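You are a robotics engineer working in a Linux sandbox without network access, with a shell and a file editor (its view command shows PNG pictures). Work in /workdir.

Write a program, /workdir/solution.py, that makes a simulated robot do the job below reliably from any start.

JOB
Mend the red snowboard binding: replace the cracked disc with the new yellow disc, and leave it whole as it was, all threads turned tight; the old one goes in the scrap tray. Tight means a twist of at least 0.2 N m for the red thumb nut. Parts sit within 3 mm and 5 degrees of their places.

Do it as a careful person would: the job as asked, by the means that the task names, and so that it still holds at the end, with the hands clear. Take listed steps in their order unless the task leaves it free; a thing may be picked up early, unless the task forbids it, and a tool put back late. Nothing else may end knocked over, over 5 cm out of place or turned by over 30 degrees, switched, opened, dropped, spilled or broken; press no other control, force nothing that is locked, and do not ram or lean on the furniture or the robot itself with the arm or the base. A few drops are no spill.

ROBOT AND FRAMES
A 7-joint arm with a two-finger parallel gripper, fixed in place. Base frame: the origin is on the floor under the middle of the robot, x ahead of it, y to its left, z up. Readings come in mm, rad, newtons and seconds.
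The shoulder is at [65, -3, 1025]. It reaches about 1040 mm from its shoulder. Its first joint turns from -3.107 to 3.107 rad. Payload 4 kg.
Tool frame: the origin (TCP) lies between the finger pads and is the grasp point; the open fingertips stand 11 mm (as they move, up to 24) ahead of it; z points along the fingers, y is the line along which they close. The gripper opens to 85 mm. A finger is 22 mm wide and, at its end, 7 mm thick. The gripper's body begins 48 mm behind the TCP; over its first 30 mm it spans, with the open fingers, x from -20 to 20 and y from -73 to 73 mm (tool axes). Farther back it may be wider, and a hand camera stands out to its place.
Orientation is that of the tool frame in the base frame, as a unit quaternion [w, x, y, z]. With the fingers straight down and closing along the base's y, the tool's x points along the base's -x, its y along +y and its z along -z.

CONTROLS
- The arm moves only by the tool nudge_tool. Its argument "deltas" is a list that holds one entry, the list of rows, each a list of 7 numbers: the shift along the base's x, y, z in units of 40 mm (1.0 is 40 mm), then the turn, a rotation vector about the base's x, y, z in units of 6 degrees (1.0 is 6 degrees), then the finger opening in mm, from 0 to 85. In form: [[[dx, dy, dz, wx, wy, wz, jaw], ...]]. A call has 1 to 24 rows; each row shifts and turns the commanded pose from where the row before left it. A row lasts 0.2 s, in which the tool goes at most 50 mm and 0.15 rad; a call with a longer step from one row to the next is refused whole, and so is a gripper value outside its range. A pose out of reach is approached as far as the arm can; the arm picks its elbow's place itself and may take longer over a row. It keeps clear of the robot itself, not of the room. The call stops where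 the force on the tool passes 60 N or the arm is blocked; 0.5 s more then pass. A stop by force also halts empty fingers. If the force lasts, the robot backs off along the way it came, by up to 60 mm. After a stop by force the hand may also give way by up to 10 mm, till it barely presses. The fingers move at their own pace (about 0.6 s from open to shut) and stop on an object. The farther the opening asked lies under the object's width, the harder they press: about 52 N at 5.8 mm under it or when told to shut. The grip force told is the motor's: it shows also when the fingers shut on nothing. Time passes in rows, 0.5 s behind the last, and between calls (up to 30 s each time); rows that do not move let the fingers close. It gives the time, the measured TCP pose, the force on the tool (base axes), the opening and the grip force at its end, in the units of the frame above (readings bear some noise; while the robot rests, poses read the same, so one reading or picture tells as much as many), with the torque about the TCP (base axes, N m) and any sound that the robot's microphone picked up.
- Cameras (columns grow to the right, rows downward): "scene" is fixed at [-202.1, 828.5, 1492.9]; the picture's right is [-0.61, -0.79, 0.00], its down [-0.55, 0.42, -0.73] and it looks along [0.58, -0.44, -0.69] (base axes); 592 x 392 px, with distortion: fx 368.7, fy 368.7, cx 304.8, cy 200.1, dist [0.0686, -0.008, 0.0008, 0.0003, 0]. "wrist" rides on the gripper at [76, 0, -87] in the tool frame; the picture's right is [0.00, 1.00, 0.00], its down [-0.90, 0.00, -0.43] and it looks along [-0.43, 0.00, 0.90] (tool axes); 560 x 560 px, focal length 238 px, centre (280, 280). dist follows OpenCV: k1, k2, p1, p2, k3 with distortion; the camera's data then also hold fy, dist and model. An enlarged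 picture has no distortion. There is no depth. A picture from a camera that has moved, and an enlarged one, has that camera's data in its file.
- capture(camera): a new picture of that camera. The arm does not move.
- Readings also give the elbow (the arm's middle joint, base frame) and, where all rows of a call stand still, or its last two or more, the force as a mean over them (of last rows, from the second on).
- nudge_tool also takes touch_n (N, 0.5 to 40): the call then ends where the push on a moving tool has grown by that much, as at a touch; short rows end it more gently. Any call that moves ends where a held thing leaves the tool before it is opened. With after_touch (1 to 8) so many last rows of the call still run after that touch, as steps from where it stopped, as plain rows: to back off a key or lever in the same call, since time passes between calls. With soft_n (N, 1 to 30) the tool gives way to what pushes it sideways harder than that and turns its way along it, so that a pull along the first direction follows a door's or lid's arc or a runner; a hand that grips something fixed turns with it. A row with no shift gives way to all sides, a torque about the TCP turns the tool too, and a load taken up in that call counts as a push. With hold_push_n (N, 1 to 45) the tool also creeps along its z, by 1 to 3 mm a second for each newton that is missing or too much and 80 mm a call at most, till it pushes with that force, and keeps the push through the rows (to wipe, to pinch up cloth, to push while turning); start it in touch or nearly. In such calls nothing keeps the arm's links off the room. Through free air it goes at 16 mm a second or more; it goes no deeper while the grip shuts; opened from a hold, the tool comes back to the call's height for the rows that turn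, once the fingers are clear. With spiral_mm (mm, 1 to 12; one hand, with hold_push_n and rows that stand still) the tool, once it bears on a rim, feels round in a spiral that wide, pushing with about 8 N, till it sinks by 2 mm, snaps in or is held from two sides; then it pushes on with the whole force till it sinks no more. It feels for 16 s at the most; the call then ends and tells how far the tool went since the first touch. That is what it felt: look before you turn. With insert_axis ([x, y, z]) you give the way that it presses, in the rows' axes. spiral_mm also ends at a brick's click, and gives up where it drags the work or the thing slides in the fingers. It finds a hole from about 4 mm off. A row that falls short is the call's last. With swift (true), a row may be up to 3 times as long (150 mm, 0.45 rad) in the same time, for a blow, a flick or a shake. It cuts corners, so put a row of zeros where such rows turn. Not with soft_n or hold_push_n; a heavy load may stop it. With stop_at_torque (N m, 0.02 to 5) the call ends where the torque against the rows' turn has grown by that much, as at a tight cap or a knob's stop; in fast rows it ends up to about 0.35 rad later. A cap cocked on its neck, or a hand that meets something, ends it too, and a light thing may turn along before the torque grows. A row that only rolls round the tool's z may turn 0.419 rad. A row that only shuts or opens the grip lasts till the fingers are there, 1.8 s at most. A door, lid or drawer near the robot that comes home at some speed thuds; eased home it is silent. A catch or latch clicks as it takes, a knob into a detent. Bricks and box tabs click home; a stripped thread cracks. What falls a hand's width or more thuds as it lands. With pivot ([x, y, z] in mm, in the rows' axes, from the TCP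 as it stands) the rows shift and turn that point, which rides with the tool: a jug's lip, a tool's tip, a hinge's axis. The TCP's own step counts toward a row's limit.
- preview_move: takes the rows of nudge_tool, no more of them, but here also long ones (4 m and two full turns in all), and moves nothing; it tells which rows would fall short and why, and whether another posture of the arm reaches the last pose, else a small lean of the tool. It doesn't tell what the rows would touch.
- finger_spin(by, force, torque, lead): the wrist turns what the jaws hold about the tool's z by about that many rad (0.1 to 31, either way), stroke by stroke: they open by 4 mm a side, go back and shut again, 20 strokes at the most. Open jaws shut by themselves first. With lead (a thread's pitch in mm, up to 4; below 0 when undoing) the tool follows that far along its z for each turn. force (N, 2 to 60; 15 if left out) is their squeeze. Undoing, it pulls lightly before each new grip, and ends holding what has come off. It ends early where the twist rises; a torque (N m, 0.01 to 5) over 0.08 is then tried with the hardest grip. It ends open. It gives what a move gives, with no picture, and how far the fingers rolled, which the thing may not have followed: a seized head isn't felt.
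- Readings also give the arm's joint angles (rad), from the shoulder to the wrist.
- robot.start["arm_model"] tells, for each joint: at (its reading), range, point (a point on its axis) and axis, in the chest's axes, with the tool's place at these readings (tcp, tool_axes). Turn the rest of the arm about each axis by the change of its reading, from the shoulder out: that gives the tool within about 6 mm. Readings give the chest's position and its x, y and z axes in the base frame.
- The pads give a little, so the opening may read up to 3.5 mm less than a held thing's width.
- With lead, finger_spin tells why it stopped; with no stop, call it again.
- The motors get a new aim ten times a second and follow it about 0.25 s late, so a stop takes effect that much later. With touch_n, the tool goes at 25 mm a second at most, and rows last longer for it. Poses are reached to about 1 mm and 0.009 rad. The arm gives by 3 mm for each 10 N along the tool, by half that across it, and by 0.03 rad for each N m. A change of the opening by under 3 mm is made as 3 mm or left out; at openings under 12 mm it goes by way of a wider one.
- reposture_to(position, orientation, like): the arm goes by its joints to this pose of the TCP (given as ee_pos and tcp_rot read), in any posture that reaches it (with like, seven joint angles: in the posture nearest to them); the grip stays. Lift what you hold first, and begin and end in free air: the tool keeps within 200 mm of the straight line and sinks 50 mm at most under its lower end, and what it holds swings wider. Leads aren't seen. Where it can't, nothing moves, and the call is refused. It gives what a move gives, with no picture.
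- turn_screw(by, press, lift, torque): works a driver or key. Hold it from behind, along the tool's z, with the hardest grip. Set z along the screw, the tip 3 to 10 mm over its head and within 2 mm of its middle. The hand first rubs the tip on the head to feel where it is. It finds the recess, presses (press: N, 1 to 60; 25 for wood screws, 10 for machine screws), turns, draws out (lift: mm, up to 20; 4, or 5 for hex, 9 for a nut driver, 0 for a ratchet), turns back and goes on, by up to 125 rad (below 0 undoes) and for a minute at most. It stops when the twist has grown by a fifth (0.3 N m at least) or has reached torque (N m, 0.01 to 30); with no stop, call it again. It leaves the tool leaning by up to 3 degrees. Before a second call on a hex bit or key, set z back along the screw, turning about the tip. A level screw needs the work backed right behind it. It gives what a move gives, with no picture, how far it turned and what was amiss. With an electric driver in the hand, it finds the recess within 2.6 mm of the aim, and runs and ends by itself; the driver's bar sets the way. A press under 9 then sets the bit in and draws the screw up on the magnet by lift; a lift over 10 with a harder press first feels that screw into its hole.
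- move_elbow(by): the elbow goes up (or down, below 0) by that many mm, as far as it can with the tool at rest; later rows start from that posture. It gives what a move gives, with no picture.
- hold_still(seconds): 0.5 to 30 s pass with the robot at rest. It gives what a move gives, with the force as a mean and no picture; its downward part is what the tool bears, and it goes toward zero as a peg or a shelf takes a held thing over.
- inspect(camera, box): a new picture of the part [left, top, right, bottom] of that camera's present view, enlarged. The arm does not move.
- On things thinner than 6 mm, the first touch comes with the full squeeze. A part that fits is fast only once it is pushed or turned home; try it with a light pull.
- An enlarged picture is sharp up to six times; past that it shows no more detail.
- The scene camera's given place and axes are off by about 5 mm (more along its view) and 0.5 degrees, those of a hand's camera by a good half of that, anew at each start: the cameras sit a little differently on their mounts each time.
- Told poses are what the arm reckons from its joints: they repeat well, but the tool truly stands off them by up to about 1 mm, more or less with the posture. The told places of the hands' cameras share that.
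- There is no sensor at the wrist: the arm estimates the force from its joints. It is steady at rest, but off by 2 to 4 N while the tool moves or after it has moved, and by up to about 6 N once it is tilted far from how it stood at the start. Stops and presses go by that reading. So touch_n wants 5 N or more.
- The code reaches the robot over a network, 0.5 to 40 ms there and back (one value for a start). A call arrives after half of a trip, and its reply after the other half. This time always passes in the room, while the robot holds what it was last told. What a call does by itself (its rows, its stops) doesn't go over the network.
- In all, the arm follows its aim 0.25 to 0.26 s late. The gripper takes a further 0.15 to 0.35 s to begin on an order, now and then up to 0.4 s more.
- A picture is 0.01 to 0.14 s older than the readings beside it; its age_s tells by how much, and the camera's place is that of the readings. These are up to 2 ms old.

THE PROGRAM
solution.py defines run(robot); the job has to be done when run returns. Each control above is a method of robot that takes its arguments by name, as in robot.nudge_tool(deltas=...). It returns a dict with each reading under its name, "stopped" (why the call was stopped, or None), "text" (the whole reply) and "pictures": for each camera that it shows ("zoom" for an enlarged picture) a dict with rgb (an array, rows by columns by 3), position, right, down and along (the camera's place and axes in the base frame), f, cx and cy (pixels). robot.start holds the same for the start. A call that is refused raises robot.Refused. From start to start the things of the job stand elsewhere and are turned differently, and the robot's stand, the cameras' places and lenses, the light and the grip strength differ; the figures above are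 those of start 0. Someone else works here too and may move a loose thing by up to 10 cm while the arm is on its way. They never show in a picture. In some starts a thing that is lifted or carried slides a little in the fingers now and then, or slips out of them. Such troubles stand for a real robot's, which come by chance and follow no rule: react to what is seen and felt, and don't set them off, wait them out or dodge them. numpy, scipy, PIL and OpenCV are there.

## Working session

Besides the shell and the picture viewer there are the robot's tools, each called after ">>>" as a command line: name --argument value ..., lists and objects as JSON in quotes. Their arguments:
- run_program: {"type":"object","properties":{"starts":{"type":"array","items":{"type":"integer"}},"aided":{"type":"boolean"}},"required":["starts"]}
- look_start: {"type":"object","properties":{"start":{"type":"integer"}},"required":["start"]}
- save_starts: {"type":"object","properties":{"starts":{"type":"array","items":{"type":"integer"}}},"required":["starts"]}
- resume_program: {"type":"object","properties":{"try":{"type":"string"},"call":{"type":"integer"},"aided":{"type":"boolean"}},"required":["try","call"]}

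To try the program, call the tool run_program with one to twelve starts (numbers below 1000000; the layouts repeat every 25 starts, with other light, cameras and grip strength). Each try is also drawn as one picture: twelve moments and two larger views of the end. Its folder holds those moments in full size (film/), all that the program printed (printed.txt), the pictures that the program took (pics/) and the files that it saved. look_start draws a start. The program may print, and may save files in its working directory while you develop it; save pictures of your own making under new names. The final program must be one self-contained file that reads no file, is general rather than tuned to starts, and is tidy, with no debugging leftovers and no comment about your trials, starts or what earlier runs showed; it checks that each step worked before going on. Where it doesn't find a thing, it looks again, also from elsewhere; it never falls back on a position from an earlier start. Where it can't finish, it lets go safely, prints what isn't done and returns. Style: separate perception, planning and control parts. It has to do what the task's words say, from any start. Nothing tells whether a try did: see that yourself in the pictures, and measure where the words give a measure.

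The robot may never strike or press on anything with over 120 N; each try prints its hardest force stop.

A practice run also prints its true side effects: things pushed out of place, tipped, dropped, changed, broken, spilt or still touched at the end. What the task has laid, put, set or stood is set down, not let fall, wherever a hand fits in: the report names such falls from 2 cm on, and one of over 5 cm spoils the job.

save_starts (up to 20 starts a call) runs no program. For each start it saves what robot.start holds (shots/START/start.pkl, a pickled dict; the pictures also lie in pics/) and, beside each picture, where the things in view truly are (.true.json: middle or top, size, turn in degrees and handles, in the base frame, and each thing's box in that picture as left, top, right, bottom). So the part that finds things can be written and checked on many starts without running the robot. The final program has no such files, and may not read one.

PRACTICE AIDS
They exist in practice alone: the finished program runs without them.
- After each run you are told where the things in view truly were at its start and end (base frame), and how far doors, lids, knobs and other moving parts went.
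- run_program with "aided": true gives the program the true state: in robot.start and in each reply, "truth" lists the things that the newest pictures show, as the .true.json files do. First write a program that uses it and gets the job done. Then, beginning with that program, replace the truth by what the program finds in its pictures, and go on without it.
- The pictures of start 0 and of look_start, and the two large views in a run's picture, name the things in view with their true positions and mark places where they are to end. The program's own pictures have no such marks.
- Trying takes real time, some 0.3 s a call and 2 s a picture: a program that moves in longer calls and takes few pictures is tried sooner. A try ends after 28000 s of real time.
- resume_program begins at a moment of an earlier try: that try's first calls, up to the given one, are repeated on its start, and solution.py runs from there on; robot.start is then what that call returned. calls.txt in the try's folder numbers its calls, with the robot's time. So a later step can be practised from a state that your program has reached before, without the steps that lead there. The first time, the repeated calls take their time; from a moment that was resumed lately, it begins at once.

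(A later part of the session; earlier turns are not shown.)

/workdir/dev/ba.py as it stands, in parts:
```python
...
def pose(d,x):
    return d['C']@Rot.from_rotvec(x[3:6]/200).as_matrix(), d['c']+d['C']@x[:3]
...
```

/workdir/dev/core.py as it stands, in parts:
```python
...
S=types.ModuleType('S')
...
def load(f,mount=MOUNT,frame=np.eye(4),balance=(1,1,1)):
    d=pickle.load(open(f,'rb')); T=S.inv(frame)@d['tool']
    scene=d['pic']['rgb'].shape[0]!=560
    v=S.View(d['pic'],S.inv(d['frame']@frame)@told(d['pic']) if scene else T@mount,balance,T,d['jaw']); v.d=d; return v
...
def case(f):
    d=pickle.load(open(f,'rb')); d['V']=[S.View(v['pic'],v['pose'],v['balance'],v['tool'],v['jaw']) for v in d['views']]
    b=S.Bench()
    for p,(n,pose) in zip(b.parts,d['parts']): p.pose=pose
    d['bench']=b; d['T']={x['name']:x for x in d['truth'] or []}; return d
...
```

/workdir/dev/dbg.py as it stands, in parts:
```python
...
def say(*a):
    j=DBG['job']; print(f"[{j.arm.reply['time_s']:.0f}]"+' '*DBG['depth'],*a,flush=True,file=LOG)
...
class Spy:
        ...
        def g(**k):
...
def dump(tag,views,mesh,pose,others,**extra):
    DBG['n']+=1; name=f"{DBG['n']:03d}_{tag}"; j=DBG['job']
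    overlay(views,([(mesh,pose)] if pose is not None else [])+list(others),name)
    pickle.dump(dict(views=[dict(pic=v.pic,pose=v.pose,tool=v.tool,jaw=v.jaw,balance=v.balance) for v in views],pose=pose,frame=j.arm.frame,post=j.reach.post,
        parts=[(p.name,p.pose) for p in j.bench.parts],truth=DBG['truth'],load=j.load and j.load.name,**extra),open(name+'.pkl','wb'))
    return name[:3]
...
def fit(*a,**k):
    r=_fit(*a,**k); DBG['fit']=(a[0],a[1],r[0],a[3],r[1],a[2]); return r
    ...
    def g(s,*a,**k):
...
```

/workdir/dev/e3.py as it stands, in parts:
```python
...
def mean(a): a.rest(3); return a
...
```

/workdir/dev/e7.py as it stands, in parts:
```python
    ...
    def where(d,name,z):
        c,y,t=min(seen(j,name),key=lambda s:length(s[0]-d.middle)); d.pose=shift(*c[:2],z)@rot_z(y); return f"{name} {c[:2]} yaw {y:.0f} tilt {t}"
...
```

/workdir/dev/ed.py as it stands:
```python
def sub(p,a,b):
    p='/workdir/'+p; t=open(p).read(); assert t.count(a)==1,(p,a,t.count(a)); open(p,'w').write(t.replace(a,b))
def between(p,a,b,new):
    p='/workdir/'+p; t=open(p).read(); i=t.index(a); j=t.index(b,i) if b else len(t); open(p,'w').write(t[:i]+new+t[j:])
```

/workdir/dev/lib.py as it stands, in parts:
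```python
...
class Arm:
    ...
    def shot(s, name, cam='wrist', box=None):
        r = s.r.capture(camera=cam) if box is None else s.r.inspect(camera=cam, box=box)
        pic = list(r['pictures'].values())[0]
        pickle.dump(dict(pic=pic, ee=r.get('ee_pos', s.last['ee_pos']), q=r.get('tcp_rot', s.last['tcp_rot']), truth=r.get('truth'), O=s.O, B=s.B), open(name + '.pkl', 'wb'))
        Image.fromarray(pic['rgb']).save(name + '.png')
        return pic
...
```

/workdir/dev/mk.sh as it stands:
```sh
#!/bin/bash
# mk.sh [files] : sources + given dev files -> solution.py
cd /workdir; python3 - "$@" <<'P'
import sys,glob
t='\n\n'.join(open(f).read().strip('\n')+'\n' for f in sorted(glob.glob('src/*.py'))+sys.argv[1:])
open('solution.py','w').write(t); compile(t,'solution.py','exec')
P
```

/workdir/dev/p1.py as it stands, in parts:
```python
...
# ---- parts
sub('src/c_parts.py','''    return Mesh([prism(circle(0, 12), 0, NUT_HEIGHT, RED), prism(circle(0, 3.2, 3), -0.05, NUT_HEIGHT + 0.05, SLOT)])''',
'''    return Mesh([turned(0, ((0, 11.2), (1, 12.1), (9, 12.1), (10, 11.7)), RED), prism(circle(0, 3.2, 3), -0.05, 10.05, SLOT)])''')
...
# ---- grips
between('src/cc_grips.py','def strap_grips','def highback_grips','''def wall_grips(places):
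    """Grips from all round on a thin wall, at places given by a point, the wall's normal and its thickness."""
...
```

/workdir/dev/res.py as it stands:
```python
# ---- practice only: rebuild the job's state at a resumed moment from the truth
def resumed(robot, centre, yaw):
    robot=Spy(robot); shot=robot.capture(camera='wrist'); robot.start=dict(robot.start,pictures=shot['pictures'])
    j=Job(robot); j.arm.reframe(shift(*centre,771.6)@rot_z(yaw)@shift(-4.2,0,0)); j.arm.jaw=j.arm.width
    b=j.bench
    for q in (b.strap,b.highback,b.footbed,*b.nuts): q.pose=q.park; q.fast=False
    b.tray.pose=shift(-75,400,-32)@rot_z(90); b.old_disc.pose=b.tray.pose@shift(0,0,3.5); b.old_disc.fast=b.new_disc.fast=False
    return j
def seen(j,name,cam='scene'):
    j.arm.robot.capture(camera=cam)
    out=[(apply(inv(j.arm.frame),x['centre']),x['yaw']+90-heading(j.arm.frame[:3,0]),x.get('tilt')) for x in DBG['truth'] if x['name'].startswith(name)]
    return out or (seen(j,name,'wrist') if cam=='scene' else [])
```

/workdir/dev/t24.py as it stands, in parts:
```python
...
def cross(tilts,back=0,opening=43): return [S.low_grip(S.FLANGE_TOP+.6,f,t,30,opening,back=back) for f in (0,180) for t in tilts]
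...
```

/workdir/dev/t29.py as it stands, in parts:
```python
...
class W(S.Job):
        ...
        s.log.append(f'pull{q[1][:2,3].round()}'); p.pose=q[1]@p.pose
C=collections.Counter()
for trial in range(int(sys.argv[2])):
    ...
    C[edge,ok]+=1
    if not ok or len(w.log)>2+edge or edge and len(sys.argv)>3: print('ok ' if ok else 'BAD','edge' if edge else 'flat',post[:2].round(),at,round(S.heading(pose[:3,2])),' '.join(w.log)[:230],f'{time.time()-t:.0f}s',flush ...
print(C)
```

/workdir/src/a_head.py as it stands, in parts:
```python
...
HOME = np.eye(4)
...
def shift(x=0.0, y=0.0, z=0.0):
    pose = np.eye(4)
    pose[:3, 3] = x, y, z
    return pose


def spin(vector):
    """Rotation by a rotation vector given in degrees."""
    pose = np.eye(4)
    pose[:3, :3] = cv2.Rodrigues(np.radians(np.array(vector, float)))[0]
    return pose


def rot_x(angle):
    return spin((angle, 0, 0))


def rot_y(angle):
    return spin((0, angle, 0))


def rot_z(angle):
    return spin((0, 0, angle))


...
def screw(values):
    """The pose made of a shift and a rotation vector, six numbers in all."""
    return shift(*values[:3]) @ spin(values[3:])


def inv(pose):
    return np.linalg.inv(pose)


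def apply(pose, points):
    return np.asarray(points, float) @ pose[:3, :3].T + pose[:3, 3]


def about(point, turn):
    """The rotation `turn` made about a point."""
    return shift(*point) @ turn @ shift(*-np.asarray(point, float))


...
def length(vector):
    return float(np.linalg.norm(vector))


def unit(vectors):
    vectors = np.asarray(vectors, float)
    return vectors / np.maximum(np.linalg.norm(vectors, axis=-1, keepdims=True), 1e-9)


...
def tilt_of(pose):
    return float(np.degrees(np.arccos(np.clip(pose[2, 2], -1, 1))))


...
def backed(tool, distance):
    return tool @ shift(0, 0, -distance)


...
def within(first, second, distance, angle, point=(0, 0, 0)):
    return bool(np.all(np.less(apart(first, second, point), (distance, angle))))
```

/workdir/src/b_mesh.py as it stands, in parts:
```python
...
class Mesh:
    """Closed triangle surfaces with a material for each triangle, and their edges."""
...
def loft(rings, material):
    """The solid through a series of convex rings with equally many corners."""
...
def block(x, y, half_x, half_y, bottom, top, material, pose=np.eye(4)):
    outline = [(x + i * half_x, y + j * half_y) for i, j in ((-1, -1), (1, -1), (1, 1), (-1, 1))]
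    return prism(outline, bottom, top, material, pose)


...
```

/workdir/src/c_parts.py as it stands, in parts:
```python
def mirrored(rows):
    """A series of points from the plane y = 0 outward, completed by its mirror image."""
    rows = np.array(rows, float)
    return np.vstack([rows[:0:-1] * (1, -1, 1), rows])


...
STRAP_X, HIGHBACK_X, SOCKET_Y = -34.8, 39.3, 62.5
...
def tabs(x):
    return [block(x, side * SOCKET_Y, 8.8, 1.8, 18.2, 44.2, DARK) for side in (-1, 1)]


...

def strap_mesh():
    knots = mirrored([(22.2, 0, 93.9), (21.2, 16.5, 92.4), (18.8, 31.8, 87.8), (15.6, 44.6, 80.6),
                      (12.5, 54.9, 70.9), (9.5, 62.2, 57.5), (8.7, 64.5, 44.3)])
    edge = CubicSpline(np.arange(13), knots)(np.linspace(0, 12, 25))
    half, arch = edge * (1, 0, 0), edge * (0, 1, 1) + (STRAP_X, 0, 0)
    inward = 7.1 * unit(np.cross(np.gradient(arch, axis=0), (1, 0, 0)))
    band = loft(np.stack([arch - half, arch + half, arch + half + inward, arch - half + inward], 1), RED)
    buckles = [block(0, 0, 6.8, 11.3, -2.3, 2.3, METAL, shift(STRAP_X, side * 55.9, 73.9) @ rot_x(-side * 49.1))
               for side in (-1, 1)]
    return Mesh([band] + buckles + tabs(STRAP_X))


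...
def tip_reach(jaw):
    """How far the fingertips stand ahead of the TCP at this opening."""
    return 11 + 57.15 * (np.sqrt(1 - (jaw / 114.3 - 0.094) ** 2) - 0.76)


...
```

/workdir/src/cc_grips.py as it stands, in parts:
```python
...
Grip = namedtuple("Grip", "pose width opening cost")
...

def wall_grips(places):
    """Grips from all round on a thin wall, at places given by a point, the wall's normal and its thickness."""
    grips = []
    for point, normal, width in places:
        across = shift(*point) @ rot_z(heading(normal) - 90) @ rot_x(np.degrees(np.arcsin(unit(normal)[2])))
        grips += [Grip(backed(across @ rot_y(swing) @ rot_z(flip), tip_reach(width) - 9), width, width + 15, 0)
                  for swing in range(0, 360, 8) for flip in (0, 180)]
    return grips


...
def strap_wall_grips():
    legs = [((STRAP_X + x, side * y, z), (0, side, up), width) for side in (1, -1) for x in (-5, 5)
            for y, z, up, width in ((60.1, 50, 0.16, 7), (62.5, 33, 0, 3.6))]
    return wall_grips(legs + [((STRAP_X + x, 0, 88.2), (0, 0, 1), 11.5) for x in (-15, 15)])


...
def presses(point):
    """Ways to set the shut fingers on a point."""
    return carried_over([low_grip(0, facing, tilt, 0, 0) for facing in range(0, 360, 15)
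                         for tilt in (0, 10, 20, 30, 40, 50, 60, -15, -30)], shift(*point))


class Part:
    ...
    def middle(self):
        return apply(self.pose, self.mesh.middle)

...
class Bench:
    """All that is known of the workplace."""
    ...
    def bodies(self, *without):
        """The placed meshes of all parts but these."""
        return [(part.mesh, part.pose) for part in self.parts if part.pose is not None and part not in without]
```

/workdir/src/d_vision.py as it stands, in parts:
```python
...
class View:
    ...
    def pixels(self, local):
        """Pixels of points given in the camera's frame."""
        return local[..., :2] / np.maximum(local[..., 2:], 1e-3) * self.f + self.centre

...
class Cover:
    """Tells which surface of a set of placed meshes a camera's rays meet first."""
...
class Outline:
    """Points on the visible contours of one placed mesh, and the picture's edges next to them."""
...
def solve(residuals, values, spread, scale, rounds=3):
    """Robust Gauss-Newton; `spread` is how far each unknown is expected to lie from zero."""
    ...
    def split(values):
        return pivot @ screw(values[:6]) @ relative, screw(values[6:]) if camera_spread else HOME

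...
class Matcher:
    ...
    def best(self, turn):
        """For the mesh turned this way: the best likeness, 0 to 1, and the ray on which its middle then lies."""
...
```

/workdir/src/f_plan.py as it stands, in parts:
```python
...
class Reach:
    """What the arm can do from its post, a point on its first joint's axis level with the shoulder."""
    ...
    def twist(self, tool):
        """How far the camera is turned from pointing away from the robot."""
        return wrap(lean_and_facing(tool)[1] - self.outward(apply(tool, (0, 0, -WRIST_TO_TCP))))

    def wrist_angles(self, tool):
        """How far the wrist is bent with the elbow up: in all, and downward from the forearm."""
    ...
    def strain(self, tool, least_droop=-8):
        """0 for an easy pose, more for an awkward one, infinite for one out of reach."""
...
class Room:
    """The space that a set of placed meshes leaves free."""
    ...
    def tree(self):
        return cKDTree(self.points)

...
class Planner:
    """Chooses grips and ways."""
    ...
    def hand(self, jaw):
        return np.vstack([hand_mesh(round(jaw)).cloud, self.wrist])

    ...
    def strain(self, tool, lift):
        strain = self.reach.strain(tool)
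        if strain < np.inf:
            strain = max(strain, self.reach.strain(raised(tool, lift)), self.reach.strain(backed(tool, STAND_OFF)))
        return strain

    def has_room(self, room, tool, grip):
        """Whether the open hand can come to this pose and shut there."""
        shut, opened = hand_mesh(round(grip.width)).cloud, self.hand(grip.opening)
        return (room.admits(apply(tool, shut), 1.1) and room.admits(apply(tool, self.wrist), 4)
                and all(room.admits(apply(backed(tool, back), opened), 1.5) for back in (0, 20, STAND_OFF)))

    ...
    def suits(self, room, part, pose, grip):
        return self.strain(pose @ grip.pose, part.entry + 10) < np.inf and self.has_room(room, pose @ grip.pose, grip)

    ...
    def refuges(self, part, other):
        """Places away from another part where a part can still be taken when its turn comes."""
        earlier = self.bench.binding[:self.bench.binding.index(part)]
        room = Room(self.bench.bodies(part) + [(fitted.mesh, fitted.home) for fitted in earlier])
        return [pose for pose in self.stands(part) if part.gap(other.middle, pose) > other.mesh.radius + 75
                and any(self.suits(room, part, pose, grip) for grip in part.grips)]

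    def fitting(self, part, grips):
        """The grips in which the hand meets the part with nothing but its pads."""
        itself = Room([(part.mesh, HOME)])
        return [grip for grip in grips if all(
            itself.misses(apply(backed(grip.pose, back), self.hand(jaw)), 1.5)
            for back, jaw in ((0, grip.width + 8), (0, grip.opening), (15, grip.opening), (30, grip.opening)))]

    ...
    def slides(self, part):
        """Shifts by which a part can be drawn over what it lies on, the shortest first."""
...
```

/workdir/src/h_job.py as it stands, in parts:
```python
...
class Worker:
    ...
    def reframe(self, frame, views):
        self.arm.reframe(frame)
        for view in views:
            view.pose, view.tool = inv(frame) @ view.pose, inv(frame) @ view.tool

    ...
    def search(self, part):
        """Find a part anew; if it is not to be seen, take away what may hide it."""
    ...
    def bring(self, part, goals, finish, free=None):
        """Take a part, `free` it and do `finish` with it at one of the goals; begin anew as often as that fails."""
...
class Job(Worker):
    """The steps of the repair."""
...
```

```bash
cd /workdir/dev; cat > t34.py <<'E'
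from core import *
from scipy.interpolate import CubicSpline
files=pickle.load(open('/tmp/strapcases.pkl','rb'))
drop=('021_start2/02','021_start2/03','021_start2/04','021_start2/05','021_start6/014','022_start1/10','022_start1/11','022_start7/09','022_start7/100')
files=[f for f in files if not any(x in f for x in drop)]
K0=np.array([(22.2, 0, 93.9,7.1), (21.2, 16.5, 92.4,7.1), (18.8, 31.8, 87.8,7.1), (15.6, 44.6, 80.6,7.1),(12.5, 54.9, 70.9,7.1), (9.5, 62.2, 57.5,7.1), (8.7, 64.5, 44.3,7.1)])
K1=K0.copy(); K1[:,3]=[8.5,8.2,7.4,6.4,5.3,4.3,4.0]
B0=np.array([6.8,11.3,2.3,55.9,73.9,49.1])
def mesh(K,B):
    rows=np.vstack([K[:0:-1]*(1,-1,1,1),K])
    edge=CubicSpline(np.arange(13),rows)(np.linspace(0,12,25))
    half,arch=edge[:,:3]*(1,0,0),edge[:,:3]*(0,1,1)+(S.STRAP_X,0,0)
    inward=edge[:,3:]*S.unit(np.cross(np.gradient(arch,axis=0),(1,0,0)))
    band=S.loft(np.stack([arch-half,arch+half,arch+half+inward,arch-half+inward],1),S.RED)
    bk=[S.block(0,0,B[0],B[1],-B[2],B[2],S.METAL,S.shift(S.STRAP_X,s*B[3],B[4])@S.rot_x(-s*B[5])) for s in (-1,1)]
    return S.Mesh([band]+bk+S.tabs(S.STRAP_X))
C=[]
for f in files:
    try: d=case(f)
    except Exception as e: print('skip',f,e); continue
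    b=d['bench']; d['others']=b.bodies(b.strap); d['f']=f; C.append(d)
def refit(M):
    ag=[]
    for d in C:
        up=S.tilt_of(d['pose'])<5
        d['pose'],a,_=S.fit(d['V'],M,d['pose'],d['others'],[3,3,.5,.3,.3,3] if up else [3,3,3,3,3,3],3)
        d['each']=[S.fit([v],M,d['pose'],d['others'],S.ARM_ERROR,2)[:2] for v in d['V']]
        ag.append(np.mean([e[1] for e in d['each']]))
    return np.array(ag)
def step(K,B,reach):
    M=mesh(K,B); obs=[]
    for d in C:
        for v,(p,a) in zip(d['V'],d['each']):
            o=S.Outline(v,M,p,S.Cover(v,[(M,p)]+d['others']+v.hand())).search(reach)
            if o.found.sum()>30: obs.append((v,p,o))
    def res(pts,ob,p=None):
        v,p0,o=ob; X=pts[o.ends[:,0]]*(1-o.share)+pts[o.ends[:,1]]*o.share
        return ((v.pixels(S.apply(S.inv(v.pose)@(p0 if p is None else p),X))-o.targets)*o.normals).sum(1)[o.found]
    x=np.append(K.ravel(),B); free=[i for i in range(len(x)) if i!=1]
    P=[]
    for i in free:
        y=x.copy(); y[i]+=.01; P.append(mesh(y[:28].reshape(7,4),y[28:]).points)
    H=np.zeros((len(free),)*2); g=np.zeros(len(free)); allr=[]
    for ob in obs:
        r=res(M.points,ob); allr.append(r); J=np.stack([(res(q,ob)-r)/.01 for q in P],1)
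        c=S.shift(*S.apply(ob[1],M.middle))
        Jp=np.stack([(res(M.points,ob,c@S.screw(.01*e)@S.inv(c)@ob[1])-r)/.01 for e in np.eye(6)],1)
        w=1/(1+(r/(reach/3))**2)/4
        A=Jp.T@(Jp*w[:,None])+np.diag(1/np.array([.7,.7,.7,.5,.5,.5])**2); X=J.T@(Jp*w[:,None])
        H+=J.T@(J*w[:,None])-X@np.linalg.solve(A,X.T); g+=J.T@(w*r)-X@np.linalg.solve(A,Jp.T@(w*r))
    sig=np.append(np.tile([.15,.1,.1,1.5],7),[.3]*6)[free]; x0=np.append(K1.ravel(),B0)[free]
    x[free]-=np.linalg.solve(H+np.diag(1/sig**2),g+(x[free]-x0)/sig**2)
    print('med',np.median(np.abs(np.concatenate(allr))).round(3))
    return x[:28].reshape(7,4),x[28:]
a0=refit(mesh(K0,B0)); K,B=K1,B0
for reach in (6,5,4,3,3):
    a=refit(mesh(K,B)); K,B=step(K,B,reach); print(a.mean().round(3),K.round(1).tolist(),B.round(1).tolist(),flush=True)
a=refit(mesh(K,B))
for d,x,y in zip(C,a0,a): print(d['f'][14:],round(S.tilt_of(d['pose'])),round(x,2),round(y,2))
E
timeout 570 python3 t34.py
```

```text
med 0.43
0.919 [[21.9, 0.0, 94.3, 8.8], [21.1, 16.5, 92.6, 8.5], [18.8, 31.8, 87.8, 7.7], [15.8, 44.4, 80.4, 6.6], [12.4, 54.9, 70.7, 5.5], [9.5, 62.0, 57.5, 4.3], [8.7, 64.4, 44.3, 3.7]] [6.8, 11.3, 2.3, 55.9, 73.9, 49.1]
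med 0.255
0.932 [[21.9, 0.0, 94.3, 9.0], [21.0, 16.5, 92.6, 8.7], [18.8, 31.8, 87.8, 7.9], [15.8, 44.4, 80.4, 6.7], [12.4, 54.8, 70.7, 5.6], [9.5, 62.0, 57.5, 4.3], [8.7, 64.3, 44.3, 3.6]] [6.8, 11.3, 2.3, 55.9, 73.9, 49.1]
med 0.309
0.937 [[21.8, 0.0, 94.3, 9.1], [21.0, 16.5, 92.6, 8.8], [18.8, 31.8, 87.8, 7.9], [15.8, 44.4, 80.4, 6.7], [12.4, 54.8, 70.7, 5.6], [9.5, 61.9, 57.5, 4.3], [8.7, 64.3, 44.3, 3.6]] [6.9, 11.3, 2.3, 55.9, 73.8, 48.8]
med 0.3
0.937 [[21.8, 0.0, 94.3, 9.1], [21.0, 16.5, 92.6, 8.8], [18.7, 31.8, 87.7, 7.9], [15.7, 44.4, 80.4, 6.8], [12.4, 54.8, 70.7, 5.6], [9.5, 61.9, 57.5, 4.3], [8.7, 64.3, 44.3, 3.6]] [6.9, 11.3, 2.3, 55.8, 73.8, 48.8]
med 0.3
0.939 [[21.8, 0.0, 94.3, 9.1], [21.0, 16.5, 92.6, 8.8], [18.7, 31.8, 87.7, 7.9], [15.7, 44.4, 80.4, 6.8], [12.4, 54.8, 70.7, 5.6], [9.5, 61.9, 57.5, 4.3], [8.7, 64.2, 44.3, 3.6]] [7.0, 11.3, 2.2, 55.8, 73.8, 48.8]
021_start0/013_rec.pkl 15 0.94 0.95
021_start0/014_conf.pkl 15 0.96 0.98
021_start2/013_rec.pkl 53 0.82 0.96
021_start2/014_conf.pkl 52 0.59 0.94
021_start2/017_rec.pkl 53 0.82 0.96
021_start6/016_conf.pkl 15 0.9 0.95
022_start0/012_conf.pkl 0 0.93 0.95
022_start1/099_rec.pkl 175 0.9 0.95
022_start1/121_conf.pkl 175 0.95 0.96
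022_start1/124_conf.pkl 175 0.96 0.96
022_start1/125_conf.pkl 176 0.75 0.92
022_start1/128_conf.pkl 176 0.73 0.93
022_start1/129_conf.pkl 176 0.74 0.94
022_start11/095_rec.pkl 78 0.69 0.96
022_start3/013_conf.pkl 0 0.96 0.95
022_start6/089_rec.pkl 78 0.72 0.94
022_start7/012_conf.pkl 0 0.96 0.95
022_start7/082_rec.pkl 52 0.82 0.94
022_start7/083_conf.pkl 51 0.49 0.93
022_start7/086_rec.pkl 52 0.81 0.96
022_start7/089_rec.pkl 52 0.82 0.96
022_start8/086_rec.pkl 82 0.73 0.97
023_start1/096_conf.pkl 1 0.88 0.9
023_start5/111_conf.pkl 0 0.96 0.97
023_start81/013_conf.pkl 0 0.95 0.96
026_start0/012_conf.pkl 0 0.96 0.97
026_start105/012_conf.pkl 0 0.93 0.93
026_start111/012_conf.pkl 0 0.97 0.96
026_start54/060_conf.pkl 0 0.98 0.97
026_start81/065_conf.pkl 0 0.92 0.93
035_start10/071_conf.pkl 1 0.91 0.91
035_start114/067_rec.pkl 78 0.7 0.95
035_start114/078_rec.pkl 89 0.58 0.59
035_start114/083_rec.pkl 78 0.72 0.95
035_start114/085_conf.pkl 78 0.77 0.95
035_start118/012_conf.pkl 0 0.97 0.98
035_start17/070_conf.pkl 1 0.9 0.86
035_start22/022_rec.pkl 78 0.77 0.97
035_start22/024_conf.pkl 78 0.69 0.94
035_start22/027_rec.pkl 78 0.77 0.97
038_start212/073_conf.pkl 1 0.93 0.9
038_start215/074_conf.pkl 1 0.92 0.94
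038_start217/072_conf.pkl 0 0.96 0.95
038_start220/102_conf.pkl 0 0.97 0.96
038_start223/023_rec.pkl 78 0.68 0.96
038_start223/044_rec.pkl 78 0.74 0.95
038_start223/046_conf.pkl 79 0.51 0.95
038_start223/049_rec.pkl 78 0.69 0.96
038_start223/073_rec.pkl 78 0.75 0.94
038_start223/081_conf.pkl 78 0.66 0.88
038_start223/084_rec.pkl 79 0.58 0.96
038_start223/091_rec.pkl 79 0.52 0.97
```

```bash
cd /workdir/dev; python3 - <<'E'
from ed import *
between('src/c_parts.py','def strap_mesh','    band = loft','''def strap_mesh():
    """An arch whose knots give its half width, its outer face and its thickness."""
    knots = mirrored([(21.8, 0, 94.3, 9.1), (21, 16.5, 92.6, 8.8), (18.7, 31.8, 87.7, 7.9), (15.7, 44.4, 80.4, 6.8),
                      (12.4, 54.8, 70.7, 5.6), (9.5, 61.9, 57.5, 4.3), (8.7, 64.3, 44.3, 3.6)])
    edge, thickness = np.hsplit(CubicSpline(np.arange(13), knots)(np.linspace(0, 12, 25)), [3])
    half, arch = edge * (1, 0, 0), edge * (0, 1, 1) + (STRAP_X, 0, 0)
    inward = thickness * unit(np.cross(np.gradient(arch, axis=0), (1, 0, 0)))
''')
sub('src/c_parts.py','''    return np.vstack([rows[:0:-1] * (1, -1, 1), rows])''','''    return np.vstack([rows[:0:-1] * np.where(np.arange(rows.shape[1]) == 1, -1, 1), rows])''')
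sub('src/cc_grips.py','((60.1, 50, 0.16, 7), (62.5, 33, 0, 3.6))','((61.2, 50, 0.16, 5.5), (62.5, 33, 0, 3.6))')
sub('src/cc_grips.py','((STRAP_X + x, 0, 88.2), (0, 0, 1), 11.5)','((STRAP_X + x, 0, 89.3), (0, 0, 1), 10.5)')
E
cat > t35.py <<'E'
from core import *
import re,os,collections
R=collections.defaultdict(list)
for lg in sorted(glob.glob('/workdir/runs/02[2-9]_start*/log.txt')+glob.glob('/workdir/runs/03[568]_start*/log.txt')):
    L=open(lg).read().split('\n'); name=None; best=[]
    for l in L:
        m=re.search(r'search (.*)',l)
        if m and 'EXC' not in l: name=m[1]; best=[]
        m=re.search(r'recognise (\d+) .*\]\[(.*?)\] (0\.\d+) ',l)
        if m: best.append((float(m[3]),m[1]))
        m=re.search(r'found \[.*?\]\[(.*?)\]',l)
        if m and best:
            t=S.tilt_of(S.spin([float(x) for x in m[1].split()])); a=max(best[-3:]); R[name,int(round(t/45)*45)].append((a[0],lg[14:-8]+'/'+a[1]))
for k in sorted(R): v=sorted(R[k]); print(k,len(v),'med',v[len(v)//2][0],v[:3])
E
python3 t35.py; grep -h -E 'take True.*w=(9|1[0-3]|[3-7])\.' ../runs/02[123]*/log.txt ../runs/035*/log.txt | grep -v '152.7\|\[0. 0. 0.\]\[0' | grep -o 'w=[0-9.]* goal.*' | sort | uniq | awk '{print $1}' | sort | uniq -c
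```

```text
('cracked disc', 0) 6 med 0.95 [(0.87, '022_start37/031'), (0.9, '023_start5/062'), (0.95, '022_start0/059')]
('cracked disc', 135) 1 med 0.97 [(0.97, '023_start1/050')]
('cracked disc', 180) 4 med 0.96 [(0.94, '023_start1/038'), (0.95, '023_start5/055'), (0.96, '023_start5/059')]
('footbed', 0) 5 med 0.95 [(0.72, '022_start7/026'), (0.95, '026_start79/069'), (0.95, '038_start214/060')]
('footbed', 45) 3 med 0.92 [(0.92, '022_start0/035'), (0.92, '022_start0/040'), (0.97, '022_start6/031')]
('highback', 0) 1 med 0.95 [(0.95, '023_start54/063')]
('highback', 90) 14 med 0.94 [(0.85, '036_start8/019'), (0.89, '022_start8/021'), (0.89, '035_start22/018')]
('strap', 0) 3 med 0.91 [(0.83, '022_start2/012'), (0.91, '023_start5/110'), (0.93, '026_start79/015')]
('strap', 45) 6 med 0.84 [(0.8, '022_start7/086'), (0.83, '022_start7/100'), (0.84, '022_start7/082')]
('strap', 90) 9 med 0.75 [(0.7, '022_start8/086'), (0.71, '022_start11/095'), (0.72, '022_start6/089')]
('strap', 180) 2 med 0.92 [(0.86, '022_start1/099'), (0.92, '022_start1/120')]
('thumb nut', 0) 21 med 0.95 [(0.78, '026_start103/044'), (0.85, '023_start3/051'), (0.85, '026_start112/027')]
('thumb nut', 45) 4 med 0.96 [(0.92, '022_start3/046'), (0.93, '023_start3/055'), (0.96, '035_start5/026')]
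('thumb nut', 90) 6 med 0.96 [(0.71, '022_start54/052'), (0.96, '035_start3/055'), (0.96, '035_start5/058')]
('yellow disc', 0) 75 med 0.95 [(0.72, '022_start6/009'), (0.78, '023_start81/009'), (0.85, '023_start77/008')]
('yellow disc', 180) 1 med 0.74 [(0.74, '022_start9/052')]
      1 w=10.0
      1 w=12.9
      1 w=13.2
      7 w=3.9
      1 w=4.5
      1 w=4.7
      3 w=5.1
      2 w=5.2
      1 w=5.3
      1 w=5.7
      6 w=5.9
     12 w=6.0
      8 w=6.1
      1 w=6.5
      1 w=7.6
     10 w=9.9
```

```bash
cd /workdir/dev; cat > t36.py <<'E'
from core import *
import time
b=S.Bench(); P=S.Planner(b,S.Reach(np.array([-622,-72,254.])))
b.new_disc.pose=S.shift(90,330,-32); b.tray.pose=S.shift(-70,400,-32)@S.rot_z(90)
b.highback.pose=S.shift(-80.2,-74.3,84.2)@S.spin((28.3,76.5,-27.3)); b.highback.fast=False
p=b.strap; p.fast=False; p.pose=S.shift(335.7,-166.8,5.9)@S.spin((-3.2,-77,-3.6))
room,points=P.room(p),S.apply(p.pose,p.mesh.cloud); print(points.min(0),points.max(0))
crest=min(points[points[:,2]>points[:,2].max()-1],key=lambda q:S.length((q-p.middle)[:2])); print(crest)
tops=[t for t in S.presses(crest) if P.suits(room,p,S.HOME,t)]; print(len(tops),[round(t.cost) for t in tops])
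G=P.fitting(p,p.spare_grips); print(len(G),len(p.spare_grips))
print('reach now',sum(P.strain(p.pose@g.pose,25)<np.inf for g in G),sum(P.suits(room,p,p.pose,g) for g in G))
for dx in (30,60,90,120):
    q=S.shift(-dx,0,0)@p.pose; print(dx,sum(P.strain(q@g.pose,25)<np.inf for g in G),sum(P.suits(room,p,q,g) for g in G),sum(P.suits(room,p,q,g) for g in P.fitting(p,p.spare_grips[::3])))
print([s[:2,3].round() for s in P.slides(p)][-12:])
E
python3 t36.py
```

```text
[ 231.23 -229.16  -32.78] [317.2  -96.34  14.33]
[ 245.59 -159.75   13.34]
15 [30, 40, 50, 40, 50, 40, 50, 40, 50, 60, 40, 50, 30, 40, 50]
532 900
reach now 0 0
30 0 0 0
60 0 0 0
90 2 2 0
120 5 4 1
[array([-106.,  106.]), array([-130.,   75.]), array([-130.,  -75.]), array([-106., -106.]), array([ -75., -130.]), array([ -39., -145.]), array([-47., 174.]), array([-90., 156.]), array([-127.,  127.]), array([-127., -127.]), array([ -90., -156.]), array([ -47., -174.])]
```

```bash
cd /workdir/dev; cat >> t36.py <<'E'
for dx in (0,60,120):
  q=S.shift(-dx,0,0)@p.pose; ids={id(g) for g in G}
  for g in p.spare_grips:
    t=q@g.pose
    w=S.apply(t,(0,0,-S.WRIST_TO_TCP))-P.reach.post
    if S.length(w)<726 and S.tilt_of(t@S.DOWNWARD)<70 and abs(P.reach.twist(t))<100 and g.pose[0,3]>-36: print(dx,g.width,g.pose[:3,3].round(),round(S.tilt_of(t@S.DOWNWARD)),round(S.length(w)),P.reach.wrist_angles(t).round(),id(g) in ids,P.strain(t,25)<np.inf,P.has_room(room,t,g))
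E
python3 t36.py | tail -n +10 | head -70
```

```text
[array([-106.,  106.]), array([-130.,   75.]), array([-130.,  -75.]), array([-106., -106.]), array([ -75., -130.]), array([ -39., -145.]), array([-47., 174.]), array([-90., 156.]), array([-127.,  127.]), array([-127., -127.]), array([ -90., -156.]), array([ -47., -174.])]
0 5.5 [-34.  59.  65.] 57 643 [13. -9.] False False False
0 5.5 [-32.  59.  64.] 49 665 [10.  6.] False True False
0 5.5 [-31.  59.  63.] 41 695 [26. 24.] False True False
0 3.6 [-34.  62.  48.] 57 658 [ 8. -7.] False False False
0 3.6 [-32.  62.  47.] 49 680 [10.  9.] False True False
0 3.6 [-31.  62.  46.] 41 710 [29. 29.] False True False
0 5.5 [-27.  59.  65.] 65 629 [ 25. -23.] False False True
0 5.5 [-24.  59.  65.] 57 644 [12. -8.] False False True
0 5.5 [-22.  59.  64.] 49 667 [11.  8.] False True True
0 5.5 [-21.  59.  63.] 41 697 [27. 26.] False True True
0 3.6 [-27.  62.  48.] 65 644 [ 21. -21.] False False True
0 3.6 [-24.  62.  48.] 57 659 [ 7. -6.] False False True
0 3.6 [-22.  62.  47.] 49 682 [11. 11.] False True True
0 3.6 [-21.  62.  46.] 41 712 [30. 30.] False True True
0 5.5 [-31. -59.  63.] 41 696 [25. 24.] False True False
0 5.5 [-32. -59.  64.] 49 666 [9. 6.] False True False
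0 5.5 [-34. -59.  65.] 57 644 [ 12. -10.] False False False
0 3.6 [-31. -62.  46.] 41 713 [30. 30.] False True False
0 3.6 [-32. -62.  47.] 49 684 [12. 10.] False True False
0 3.6 [-34. -62.  48.] 57 661 [ 8. -6.] False False False
0 5.5 [-21. -59.  63.] 41 698 [26. 26.] False True True
0 5.5 [-22. -59.  64.] 49 668 [10.  7.] False True True
0 5.5 [-24. -59.  65.] 57 645 [11. -9.] False False True
0 5.5 [-27. -59.  65.] 65 630 [ 24. -23.] False False True
0 3.6 [-21. -62.  46.] 41 715 [32. 31.] False True True
0 3.6 [-22. -62.  47.] 49 685 [13. 12.] False True True
0 3.6 [-24. -62.  48.] 57 662 [ 8. -5.] False False True
0 3.6 [-27. -62.  48.] 65 648 [ 21. -20.] False False True
60 5.5 [-34.  59.  65.] 57 584 [ 23. -20.] False False False
60 5.5 [-32.  59.  64.] 49 606 [10. -5.] False False False
60 5.5 [-31.  59.  63.] 41 635 [13. 11.] False True False
60 5.5 [-29.  59.  61.] 33 670 [29. 28.] False True False
60 5.5 [-27.  60.  60.] 25 710 [49. 49.] False True False
60 3.6 [-34.  62.  48.] 57 599 [ 19. -19.] False False False
60 3.6 [-32.  62.  47.] 49 621 [ 4. -3.] False True False
60 3.6 [-31.  62.  46.] 41 650 [14. 13.] False True False
60 3.6 [-29.  62.  44.] 33 685 [32. 32.] False True False
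60 3.6 [-28.  62.  43.] 25 725 [55. 55.] False True False
60 5.5 [-27.  59.  65.] 65 571 [ 35. -34.] False False False
60 5.5 [-24.  59.  65.] 57 585 [ 22. -19.] False False True
60 5.5 [-22.  59.  64.] 49 607 [ 9. -4.] False True True
60 5.5 [-21.  59.  63.] 41 637 [14. 12.] False True True
60 5.5 [-19.  59.  61.] 33 672 [31. 30.] False True True
60 5.5 [-17.  60.  60.] 25 712 [51. 51.] False True True
60 3.6 [-27.  62.  48.] 65 585 [ 32. -32.] False False False
60 3.6 [-24.  62.  48.] 57 599 [ 18. -18.] False False True
60 3.6 [-22.  62.  47.] 49 622 [ 4. -2.] False True True
60 3.6 [-21.  62.  46.] 41 652 [15. 15.] False True True
60 3.6 [-19.  62.  44.] 33 687 [33. 33.] False True True
60 5.5 [-27. -60.  60.] 25 712 [50. 49.] False True False
60 5.5 [-29. -59.  61.] 33 672 [29. 29.] False True False
60 5.5 [-31. -59.  63.] 41 637 [12. 11.] False True False
60 5.5 [-32. -59.  64.] 49 607 [ 8. -5.] False False False
60 5.5 [-34. -59.  65.] 57 585 [ 22. -21.] False False False
60 3.6 [-29. -62.  44.] 33 689 [33. 33.] False True False
60 3.6 [-31. -62.  46.] 41 654 [15. 14.] False True False
60 3.6 [-32. -62.  47.] 49 625 [ 6. -2.] False True False
60 3.6 [-34. -62.  48.] 57 604 [ 19. -17.] False False False
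60 5.5 [-17. -60.  60.] 25 714 [51. 51.] False True True
60 5.5 [-19. -59.  61.] 33 674 [30. 30.] False True True
60 5.5 [-21. -59.  63.] 41 638 [13. 12.] False True True
60 5.5 [-22. -59.  64.] 49 609 [ 7. -4.] False True True
60 5.5 [-24. -59.  65.] 57 586 [ 21. -20.] False False True
60 5.5 [-27. -59.  65.] 65 572 [ 35. -34.] False False False
60 3.6 [-19. -62.  44.] 33 692 [34. 34.] False True True
60 3.6 [-21. -62.  46.] 41 656 [16. 16.] False True True
60 3.6 [-22. -62.  47.] 49 627 [ 6. -1.] False True True
60 3.6 [-24. -62.  48.] 57 604 [ 18. -16.] False False False
60 3.6 [-27. -62.  48.] 65 590 [ 32. -31.] False False False
```

```bash
cd /workdir/dev; cat > t37.py <<'E'
from core import *
b=S.Bench(); p=b.strap; P=S.Planner(b,S.Reach(np.array([-622,-72,254.])))
pose=S.shift(335.7,-166.8,5.9)@S.spin((-3.2,-77,-3.6)); p.pose=pose; room=P.room(p)
itself=S.Room([(p.mesh,S.HOME)])
for x in (5,8,10):
  for z in (26,33,42):
    G=S.wall_grips([((S.STRAP_X+x,62.5,z),(0,1,0),3.6)])
    G=[g for g in G if P.suits(room,p,pose,g)]
    for g in G:
        hit=[]
        for back,jaw in ((0,g.width+8),(0,g.opening),(15,g.opening)):
            h=P.hand(jaw); d=itself.tree.query(S.apply(S.backed(g.pose,back),h))[0]; hit.append((d.min().round(1),h[d.argmin()].round()))
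        print(x,z,round(S.tilt_of(pose@g.pose@S.DOWNWARD)),hit)
E
python3 t37.py
```

```text
5 33 49 [(np.float64(0.2), array([-13.,  10., -13.])), (np.float64(0.4), array([-20.,  34., -37.])), (np.float64(0.4), array([-11.,  16.,  -9.]))]
5 33 41 [(np.float64(0.4), array([-11.,   6.,  -9.])), (np.float64(0.4), array([-20.,  29., -26.])), (np.float64(0.5), array([-20.,  24., -18.]))]
5 42 49 [(np.float64(0.4), array([-11.,   6.,  -9.])), (np.float64(0.3), array([ -8.,  13., -19.])), (np.float64(0.4), array([-15.,  18.,  -5.]))]
5 42 41 [(np.float64(0.4), array([-16.,  43., -23.])), (np.float64(0.4), array([-17.,  13., -15.])), (np.float64(0.2), array([-16.,  43., -17.]))]
8 26 49 [(np.float64(0.3), array([-20.,   9., -25.])), (np.float64(0.2), array([-20.,  53., -50.])), (np.float64(0.5), array([-20.,  13., -16.]))]
8 26 41 [(np.float64(0.3), array([-20.,  10., -18.])), (np.float64(0.8), array([-20.,  12., -21.])), (np.float64(2.6), array([-20.,  23., -13.]))]
8 33 49 [(np.float64(0.3), array([-13.,  48., -35.])), (np.float64(0.3), array([-20.,  24., -31.])), (np.float64(0.3), array([-20.,  19., -13.]))]
8 33 41 [(np.float64(0.2), array([-20.,  45., -33.])), (np.float64(0.6), array([-20.,  17., -18.])), (np.float64(0.3), array([-20.,  43., -18.]))]
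8 42 49 [(np.float64(0.3), array([-7.,  6., -5.])), (np.float64(0.2), array([-19.,  49., -32.])), (np.float64(0.5), array([-16.,  21.,  -7.]))]
8 42 41 [(np.float64(0.4), array([-20.,  41., -20.])), (np.float64(0.2), array([-20.,  42., -20.])), (np.float64(0.2), array([-14.,  26.,  -3.]))]
10 26 49 [(np.float64(0.3), array([-20.,  34., -35.])), (np.float64(0.3), array([-19.,  53., -44.])), (np.float64(0.1), array([-20.,  29., -18.]))]
10 26 41 [(np.float64(2.1), array([-20.,  10., -18.])), (np.float64(2.5), array([-20.,  13., -18.])), (np.float64(4.3), array([-20.,  23., -13.]))]
10 33 49 [(np.float64(0.5), array([-20.,  51., -42.])), (np.float64(0.3), array([-20.,  24., -31.])), (np.float64(0.6), array([-18.,  29., -11.]))]
10 33 41 [(np.float64(0.7), array([-20.,  24., -23.])), (np.float64(0.6), array([-20.,  17., -20.])), (np.float64(1.2), array([-20.,  42., -16.]))]
10 42 49 [(np.float64(0.3), array([-11.,   6.,  -9.])), (np.float64(0.2), array([-19.,  49., -32.])), (np.float64(0.5), array([-16.,  20.,  -6.]))]
10 42 41 [(np.float64(0.5), array([-20.,  41., -20.])), (np.float64(0.3), array([-17.,  13., -15.])), (np.float64(0.5), array([-20.,  36., -13.]))]
```

```bash
cd /workdir/dev; python3 - <<'E'
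from ed import *
between('src/cc_grips.py','def strap_wall_grips','def highback_grips','''def strap_wall_grips():
    legs = [((STRAP_X + edge * x, side * y, z), (0, side, up), width) for side in (1, -1) for edge in (1, -1)
            for x, y, z, up, width in ((5, 61.2, 50, 0.16, 5.5), (5, 62.5, 33, 0, 3.6), (10, 62.5, 26, 0, 3.6))]
    return wall_grips(legs + [((STRAP_X + x, 0, 89.3), (0, 0, 1), 10.5) for x in (-15, 15)])


''')
E
cat > t38.py <<'E'
# flung straps
from core import *
import time
src=open('t29.py').read(); exec(src[src.index('class W'):src.index('C=collections')])
POSTS=[[-622,-72],[-572,-122],[-622,-23],[-573,-23],[-523,28],[-455,-80]]
rng=np.random.default_rng(int(sys.argv[1]))
for trial in range(int(sys.argv[2])):
    post=POSTS[trial%6]; b=S.Bench(); P=S.Planner(b,S.Reach(np.array(post+[254.])))
    b.new_disc.pose=S.shift(90,330,-32); b.tray.pose=S.shift(-70,400,-32)@S.rot_z(90)
    b.highback.pose=S.shift(-80.2,-74.3,84.2)@S.spin((28.3,76.5,-27.3)); b.highback.fast=False
    p=b.strap; p.fast=False; q=S.shift(335.7,-166.8,5.9)@S.spin((-3.2,-77,-3.6)); m=S.apply(q,p.mesh.middle)
    yaw=rng.normal(0,15)+(180 if rng.random()<.25 else 0); d=rng.uniform(-110,10),rng.normal(0,20)
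    p.pose=q if trial==0 else S.shift(*d)@S.about(m,S.rot_z(yaw))@q
    at=p.middle.round(); w=W(b,P); t=time.time()
    try: w.bring(p,P.refuges(p,b.highback),w.set_down); ok='ok '
    except S.Trouble as e: ok='BAD'
    print(ok,post,at,round(yaw),' '.join(w.log)[:200],f'{time.time()-t:.0f}s',flush=True)
E
(timeout 560 python3 t38.py 1 12 > /tmp/a.txt 2>&1 &); timeout 560 python3 t38.py 2 12 > /tmp/b.txt 2>&1; sleep 5; cat /tmp/a.txt /tmp/b.txt
```

```text
ok  [-622, -72] [ 273. -162.  -15.] 5 strap:w4,c0,41>41->[ -8 127] strap:w6,c0,17>60->[  0 135] strap:w44,c9,0>0->[  0 135] 21s
ok  [-572, -122] [ 263. -150.  -15.] 14 strap:w4,c0,33>33->[  2 132] strap:w6,c0,17>60->[  0 135] strap:w44,c9,0>0->[  0 135] 23s
ok  [-622, -23] [ 254. -151.  -15.] 185 strap:w4,c0,31>31->[  7 127] strap:w6,c0,17>60->[  0 135] strap:w44,c9,0>0->[  0 135] 17s
ok  [-573, -23] [ 200. -150.  -15.] -11 strap:w4,c0,25>25->[ -3 129] strap:w6,c0,17>60->[  0 135] strap:w44,c9,0>0->[  0 135] 26s
ok  [-523, 28] [ 188. -167.  -15.] 1 strap:w6,c0,17>60->[  0 135] strap:w44,c0,0>0->[  0 135] 12s
ok  [-455, -80] [ 221. -142.  -15.] 0 strap:w6,c0,3>3->[ -8 127] strap:w6,c0,9>68->[  0 135] strap:w44,c9,0>0->[  0 135] 22s
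ok  [-622, -72] [ 228. -170.  -15.] -41 strap:w4,c0,33>33->[ -3 130] strap:w6,c0,17>60->[  0 135] strap:w44,c9,0>0->[  0 135] 18s
ok  [-572, -122] [ 225. -120.  -15.] 3 strap:w4,c0,25>25->[  0 136] strap:w6,c0,17>60->[  0 135] strap:w44,c9,0>0->[  0 135] 29s
ok  [-622, -23] [ 237. -149.  -15.] -17 strap:w4,c0,41>41->[ -5 128] strap:w6,c0,17>60->[  0 135] strap:w44,c9,0>0->[  0 135] 22s
ok  [-573, -23] [ 218. -159.  -15.] 10 strap:w4,c0,33>33->[ -5 127] strap:w6,c0,17>60->[  0 135] strap:w44,c9,0>0->[  0 135] 27s
ok  [-523, 28] [ 234. -163.  -15.] 2 strap:w6,c0,17>60->[  0 135] strap:w44,c0,0>0->[  0 135] 11s
ok  [-455, -80] [ 225. -161.  -15.] -14 strap:w4,c0,1>1->[ -4 128] strap:w6,c0,9>68->[  0 135] strap:w44,c9,0>0->[  0 135] 21s
ok  [-622, -72] [ 273. -162.  -15.] 3 strap:w4,c0,41>41->[ -8 127] strap:w6,c0,17>60->[  0 135] strap:w44,c9,0>0->[  0 135] 22s
ok  [-572, -122] [ 186. -147.  -15.] 27 strap:w4,c0,17>17->[ -1 133] strap:w6,c0,17>60->[  0 135] strap:w44,c9,0>0->[  0 135] 27s
ok  [-622, -23] [ 231. -168.  -15.] 4 strap:w4,c0,41>41->[  0 136] strap:w6,c0,17>60->[  0 135] strap:w44,c9,0>0->[  0 135] 18s
ok  [-573, -23] [ 214. -164.  -15.] -5 strap:w4,c0,25>25->[ -2 132] strap:w6,c0,17>60->[  0 135] strap:w44,c9,0>0->[  0 135] 24s
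ok  [-523, 28] [ 210. -180.  -15.] 8 strap:w4,c0,25>25->[ -6 127] strap:w6,c0,17>60->[  0 135] strap:w44,c0,0>0->[  0 135] 21s
ok  [-455, -80] [ 270. -154.  -15.] 13 strap:w6,c0,17>60->[  0 135] strap:w44,c0,0>0->[  0 135] 12s
ok  [-622, -72] [ 220. -195.  -15.] -15 pull[-14.  14.] strap:w4,c0,33>33->[  2 131] strap:w6,c0,17>60->[  0 135] strap:w44,c9,0>0->[  0 135] 34s
ok  [-572, -122] [ 187. -159.  -15.] 154 strap:w6,c0,7>7->[  7 143] strap:w6,c0,9>68->[  0 135] strap:w44,c9,0>0->[  0 135] 30s
ok  [-622, -23] [ 241. -156.  -15.] 16 strap:w4,c0,41>41->[  3 131] strap:w6,c0,17>60->[  0 135] strap:w44,c9,0>0->[  0 135] 21s
ok  [-573, -23] [ 267. -170.  -15.] -3 strap:w4,c0,33>33->[  5 127] strap:w6,c0,17>60->[  0 135] strap:w44,c9,0>0->[  0 135] 25s
ok  [-523, 28] [ 263. -184.  -15.] 4 strap:w4,c0,25>25->[  0 136] strap:w6,c0,17>60->[  0 135] strap:w44,c0,0>0->[  0 135] 21s
ok  [-455, -80] [ 226. -136.  -15.] -8 strap:w6,c0,2>2->[ -3 130] strap:w6,c0,17>60->[  0 135] strap:w44,c9,0>0->[  0 135] 24s
```

```bash
cd /workdir/dev; python3 - <<'E'
from ed import *
sub('src/cc_grips.py','def wall_grips(places):','def wall_grips(places, cost=0):')
sub('src/cc_grips.py','''        grips += [Grip(backed(across @ rot_y(swing) @ rot_z(flip), tip_reach(width) - 9), width, width + 15, 0)''','''        grips += [Grip(backed(across @ rot_y(swing) @ rot_z(flip), tip_reach(width) - 9), width, width + 15, cost)''')
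between('src/cc_grips.py','def strap_wall_grips','def highback_grips','''def strap_wall_grips():
    def legs(x, y, z, up, width):
        return [((STRAP_X + edge * x, side * y, z), (0, side, up), width) for side in (1, -1) for edge in (1, -1)]

    crown = [((STRAP_X + x, 0, 89.3), (0, 0, 1), 10.5) for x in (-15, 15)]
    return (wall_grips(legs(5, 61.2, 50, 0.16, 5.5) + legs(5, SOCKET_Y, 33, 0, 3.6) + crown)
            + wall_grips(legs(10, SOCKET_Y, 26, 0, 3.6), cost=12))


''')
E
cat > mkr.py <<'E'
# mkr.py dump.pkl "setup code" first-step-prefix [stop-prefix]: resume harness with the calibration and beliefs of a dump
import sys,pickle,os,numpy as np
d=pickle.load(open(sys.argv[1],'rb')); v=d['views'][-1]
L=lambda a:None if a is None else np.array(a).tolist()
D=dict(frame=L(d['frame']),mount=L(np.linalg.inv(v['tool'])@v['pose']),balance=L(v['balance']),poses=[L(p) for n,p in d['parts']])
open('/tmp/res.py','w').write(f'''
D={D!r}
def run(robot):
    robot=Spy(robot); shot=robot.capture(camera='wrist'); robot.start=dict(robot.start,pictures=shot['pictures'])
    j=Job(robot); j.arm.reframe(np.array(D['frame'])); j.arm.jaw=j.arm.width; b=j.bench
    j.eyes.mount=np.array(D['mount']); j.eyes.balance=np.array(D['balance'])
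    for p,q in zip(b.parts,D['poses']):
        p.pose=None if q is None else np.array(q); p.fast=q is not None and within(p.pose,p.home,3,200) and p not in (b.new_disc,b.tray)
    b.baseplate.sighting=(HOME,HOME)
    steps=list(j.steps()); names=[n for n,_ in steps]
    first=[i for i,n in enumerate(names) if n.startswith({sys.argv[3].split("#")[0]!r})][{int((sys.argv[3]+"#0").split("#")[1])}]
    try:
        {sys.argv[2]}
        for n,step in steps[first:]:
            if {(sys.argv[4] if len(sys.argv)>4 else "")!r} and n.startswith({(sys.argv[4] if len(sys.argv)>4 else "")!r}): break
            say('STEP',n); step()
        print('done')
    except Trouble as e: print('trouble',e)
    except Exception: traceback.print_exc()
''')
os.system('/workdir/dev/mk.sh dev/dbg.py /tmp/res.py')
E
grep -n -B3 -A12 'left the tool' ../runs/035_start22/log.txt | cut -c1-170 | head -30; awk '$2>108 && $2<125' ../runs/035_start22/calls.txt
```

```text
36-[110]     ! heard: pop
37-[111]    in-hand 014 moved [-0. -0.1 0. ][-0.1 -0.1 0.1] 0.93
38-[111]     load [ 0.  0.7 18.6][-0.1 -0.1 -0.2] TRUTH-err [-0.1  0.6 -0.2] dyaw -0.1 tilt 0.1/0
39:[114]      ! stopped in row 12: the held thing left the tool
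40-[114]   EXC in travel Slipped() p=[ -47.8 -179.1  172.3] l=[23. -4.] f=62 F=[ 1.  1. -1.] w=0.0
41-[117]  let go p=[ -51.4 -196.2  214.4] l=[23. -4.] f=62 F=[-0.  0. -1.] w=30.0
42-[117]  search highback
43-[121]   spots 015 [[21.0, -151.0, -10.0], [249.0, -160.0, -10.0], [315.0, 126.0, -10.0]]
44-[130]   recognise 016 [  18. -151.    5.] [ 110.4 -168.7 -64.6][ -0.1 -0.1 170.3] 0.16 7s
45-[130]   recognise 017 [  18. -151.    5.] [ -63.2 -146.5  83.7][-2.4 80.7 -2.8] 0.89 9s
46-[130]   recognise 018 [  18. -151.    5.] [ -63.2 -146.5  83.7][-2.4 80.7 -2.8] 0.89 5s
47-[130]  found [ -63.2 -146.5  83.7][-2.4 80.7 -2.8] TRUTH-err [-0.   0.7  0.5] dyaw -19.0 tilt 80.7/81
48-[130]  STOPOVER highback [ -63.2 -146.5  83.7][-2.4 80.7 -2.8] -> ('[-12.7 -32.9 83.3][ 60.9 64.6 -76.1]', '[ 24.2 -62.5 36.8][141.8  0. 110.8]', 3) 8s
49-[130]  make_room highback
50-[130]   bring strap
51-[165]     confirm strap 019 False 0.28 moved [21.5 21.7] [ 84.6 -183.8 -18.2][ 0.2 -0. -21.5] TRUTH-err [-202.7    3.3   53.6] dyaw 4.3 tilt 0.2/79
81 110.2 s nudge_tool
82 110.9 s nudge_tool
83 110.9 s inspect
84 111.4 s preview_move
85 114.5 s nudge_tool
86 115.6 s nudge_tool
87 116.9 s nudge_tool
88 117.0 s preview_move
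89 120.3 s nudge_tool
90 121.0 s nudge_tool
91 121.0 s capture
92 121.7 s preview_move
93 124.5 s nudge_tool
```

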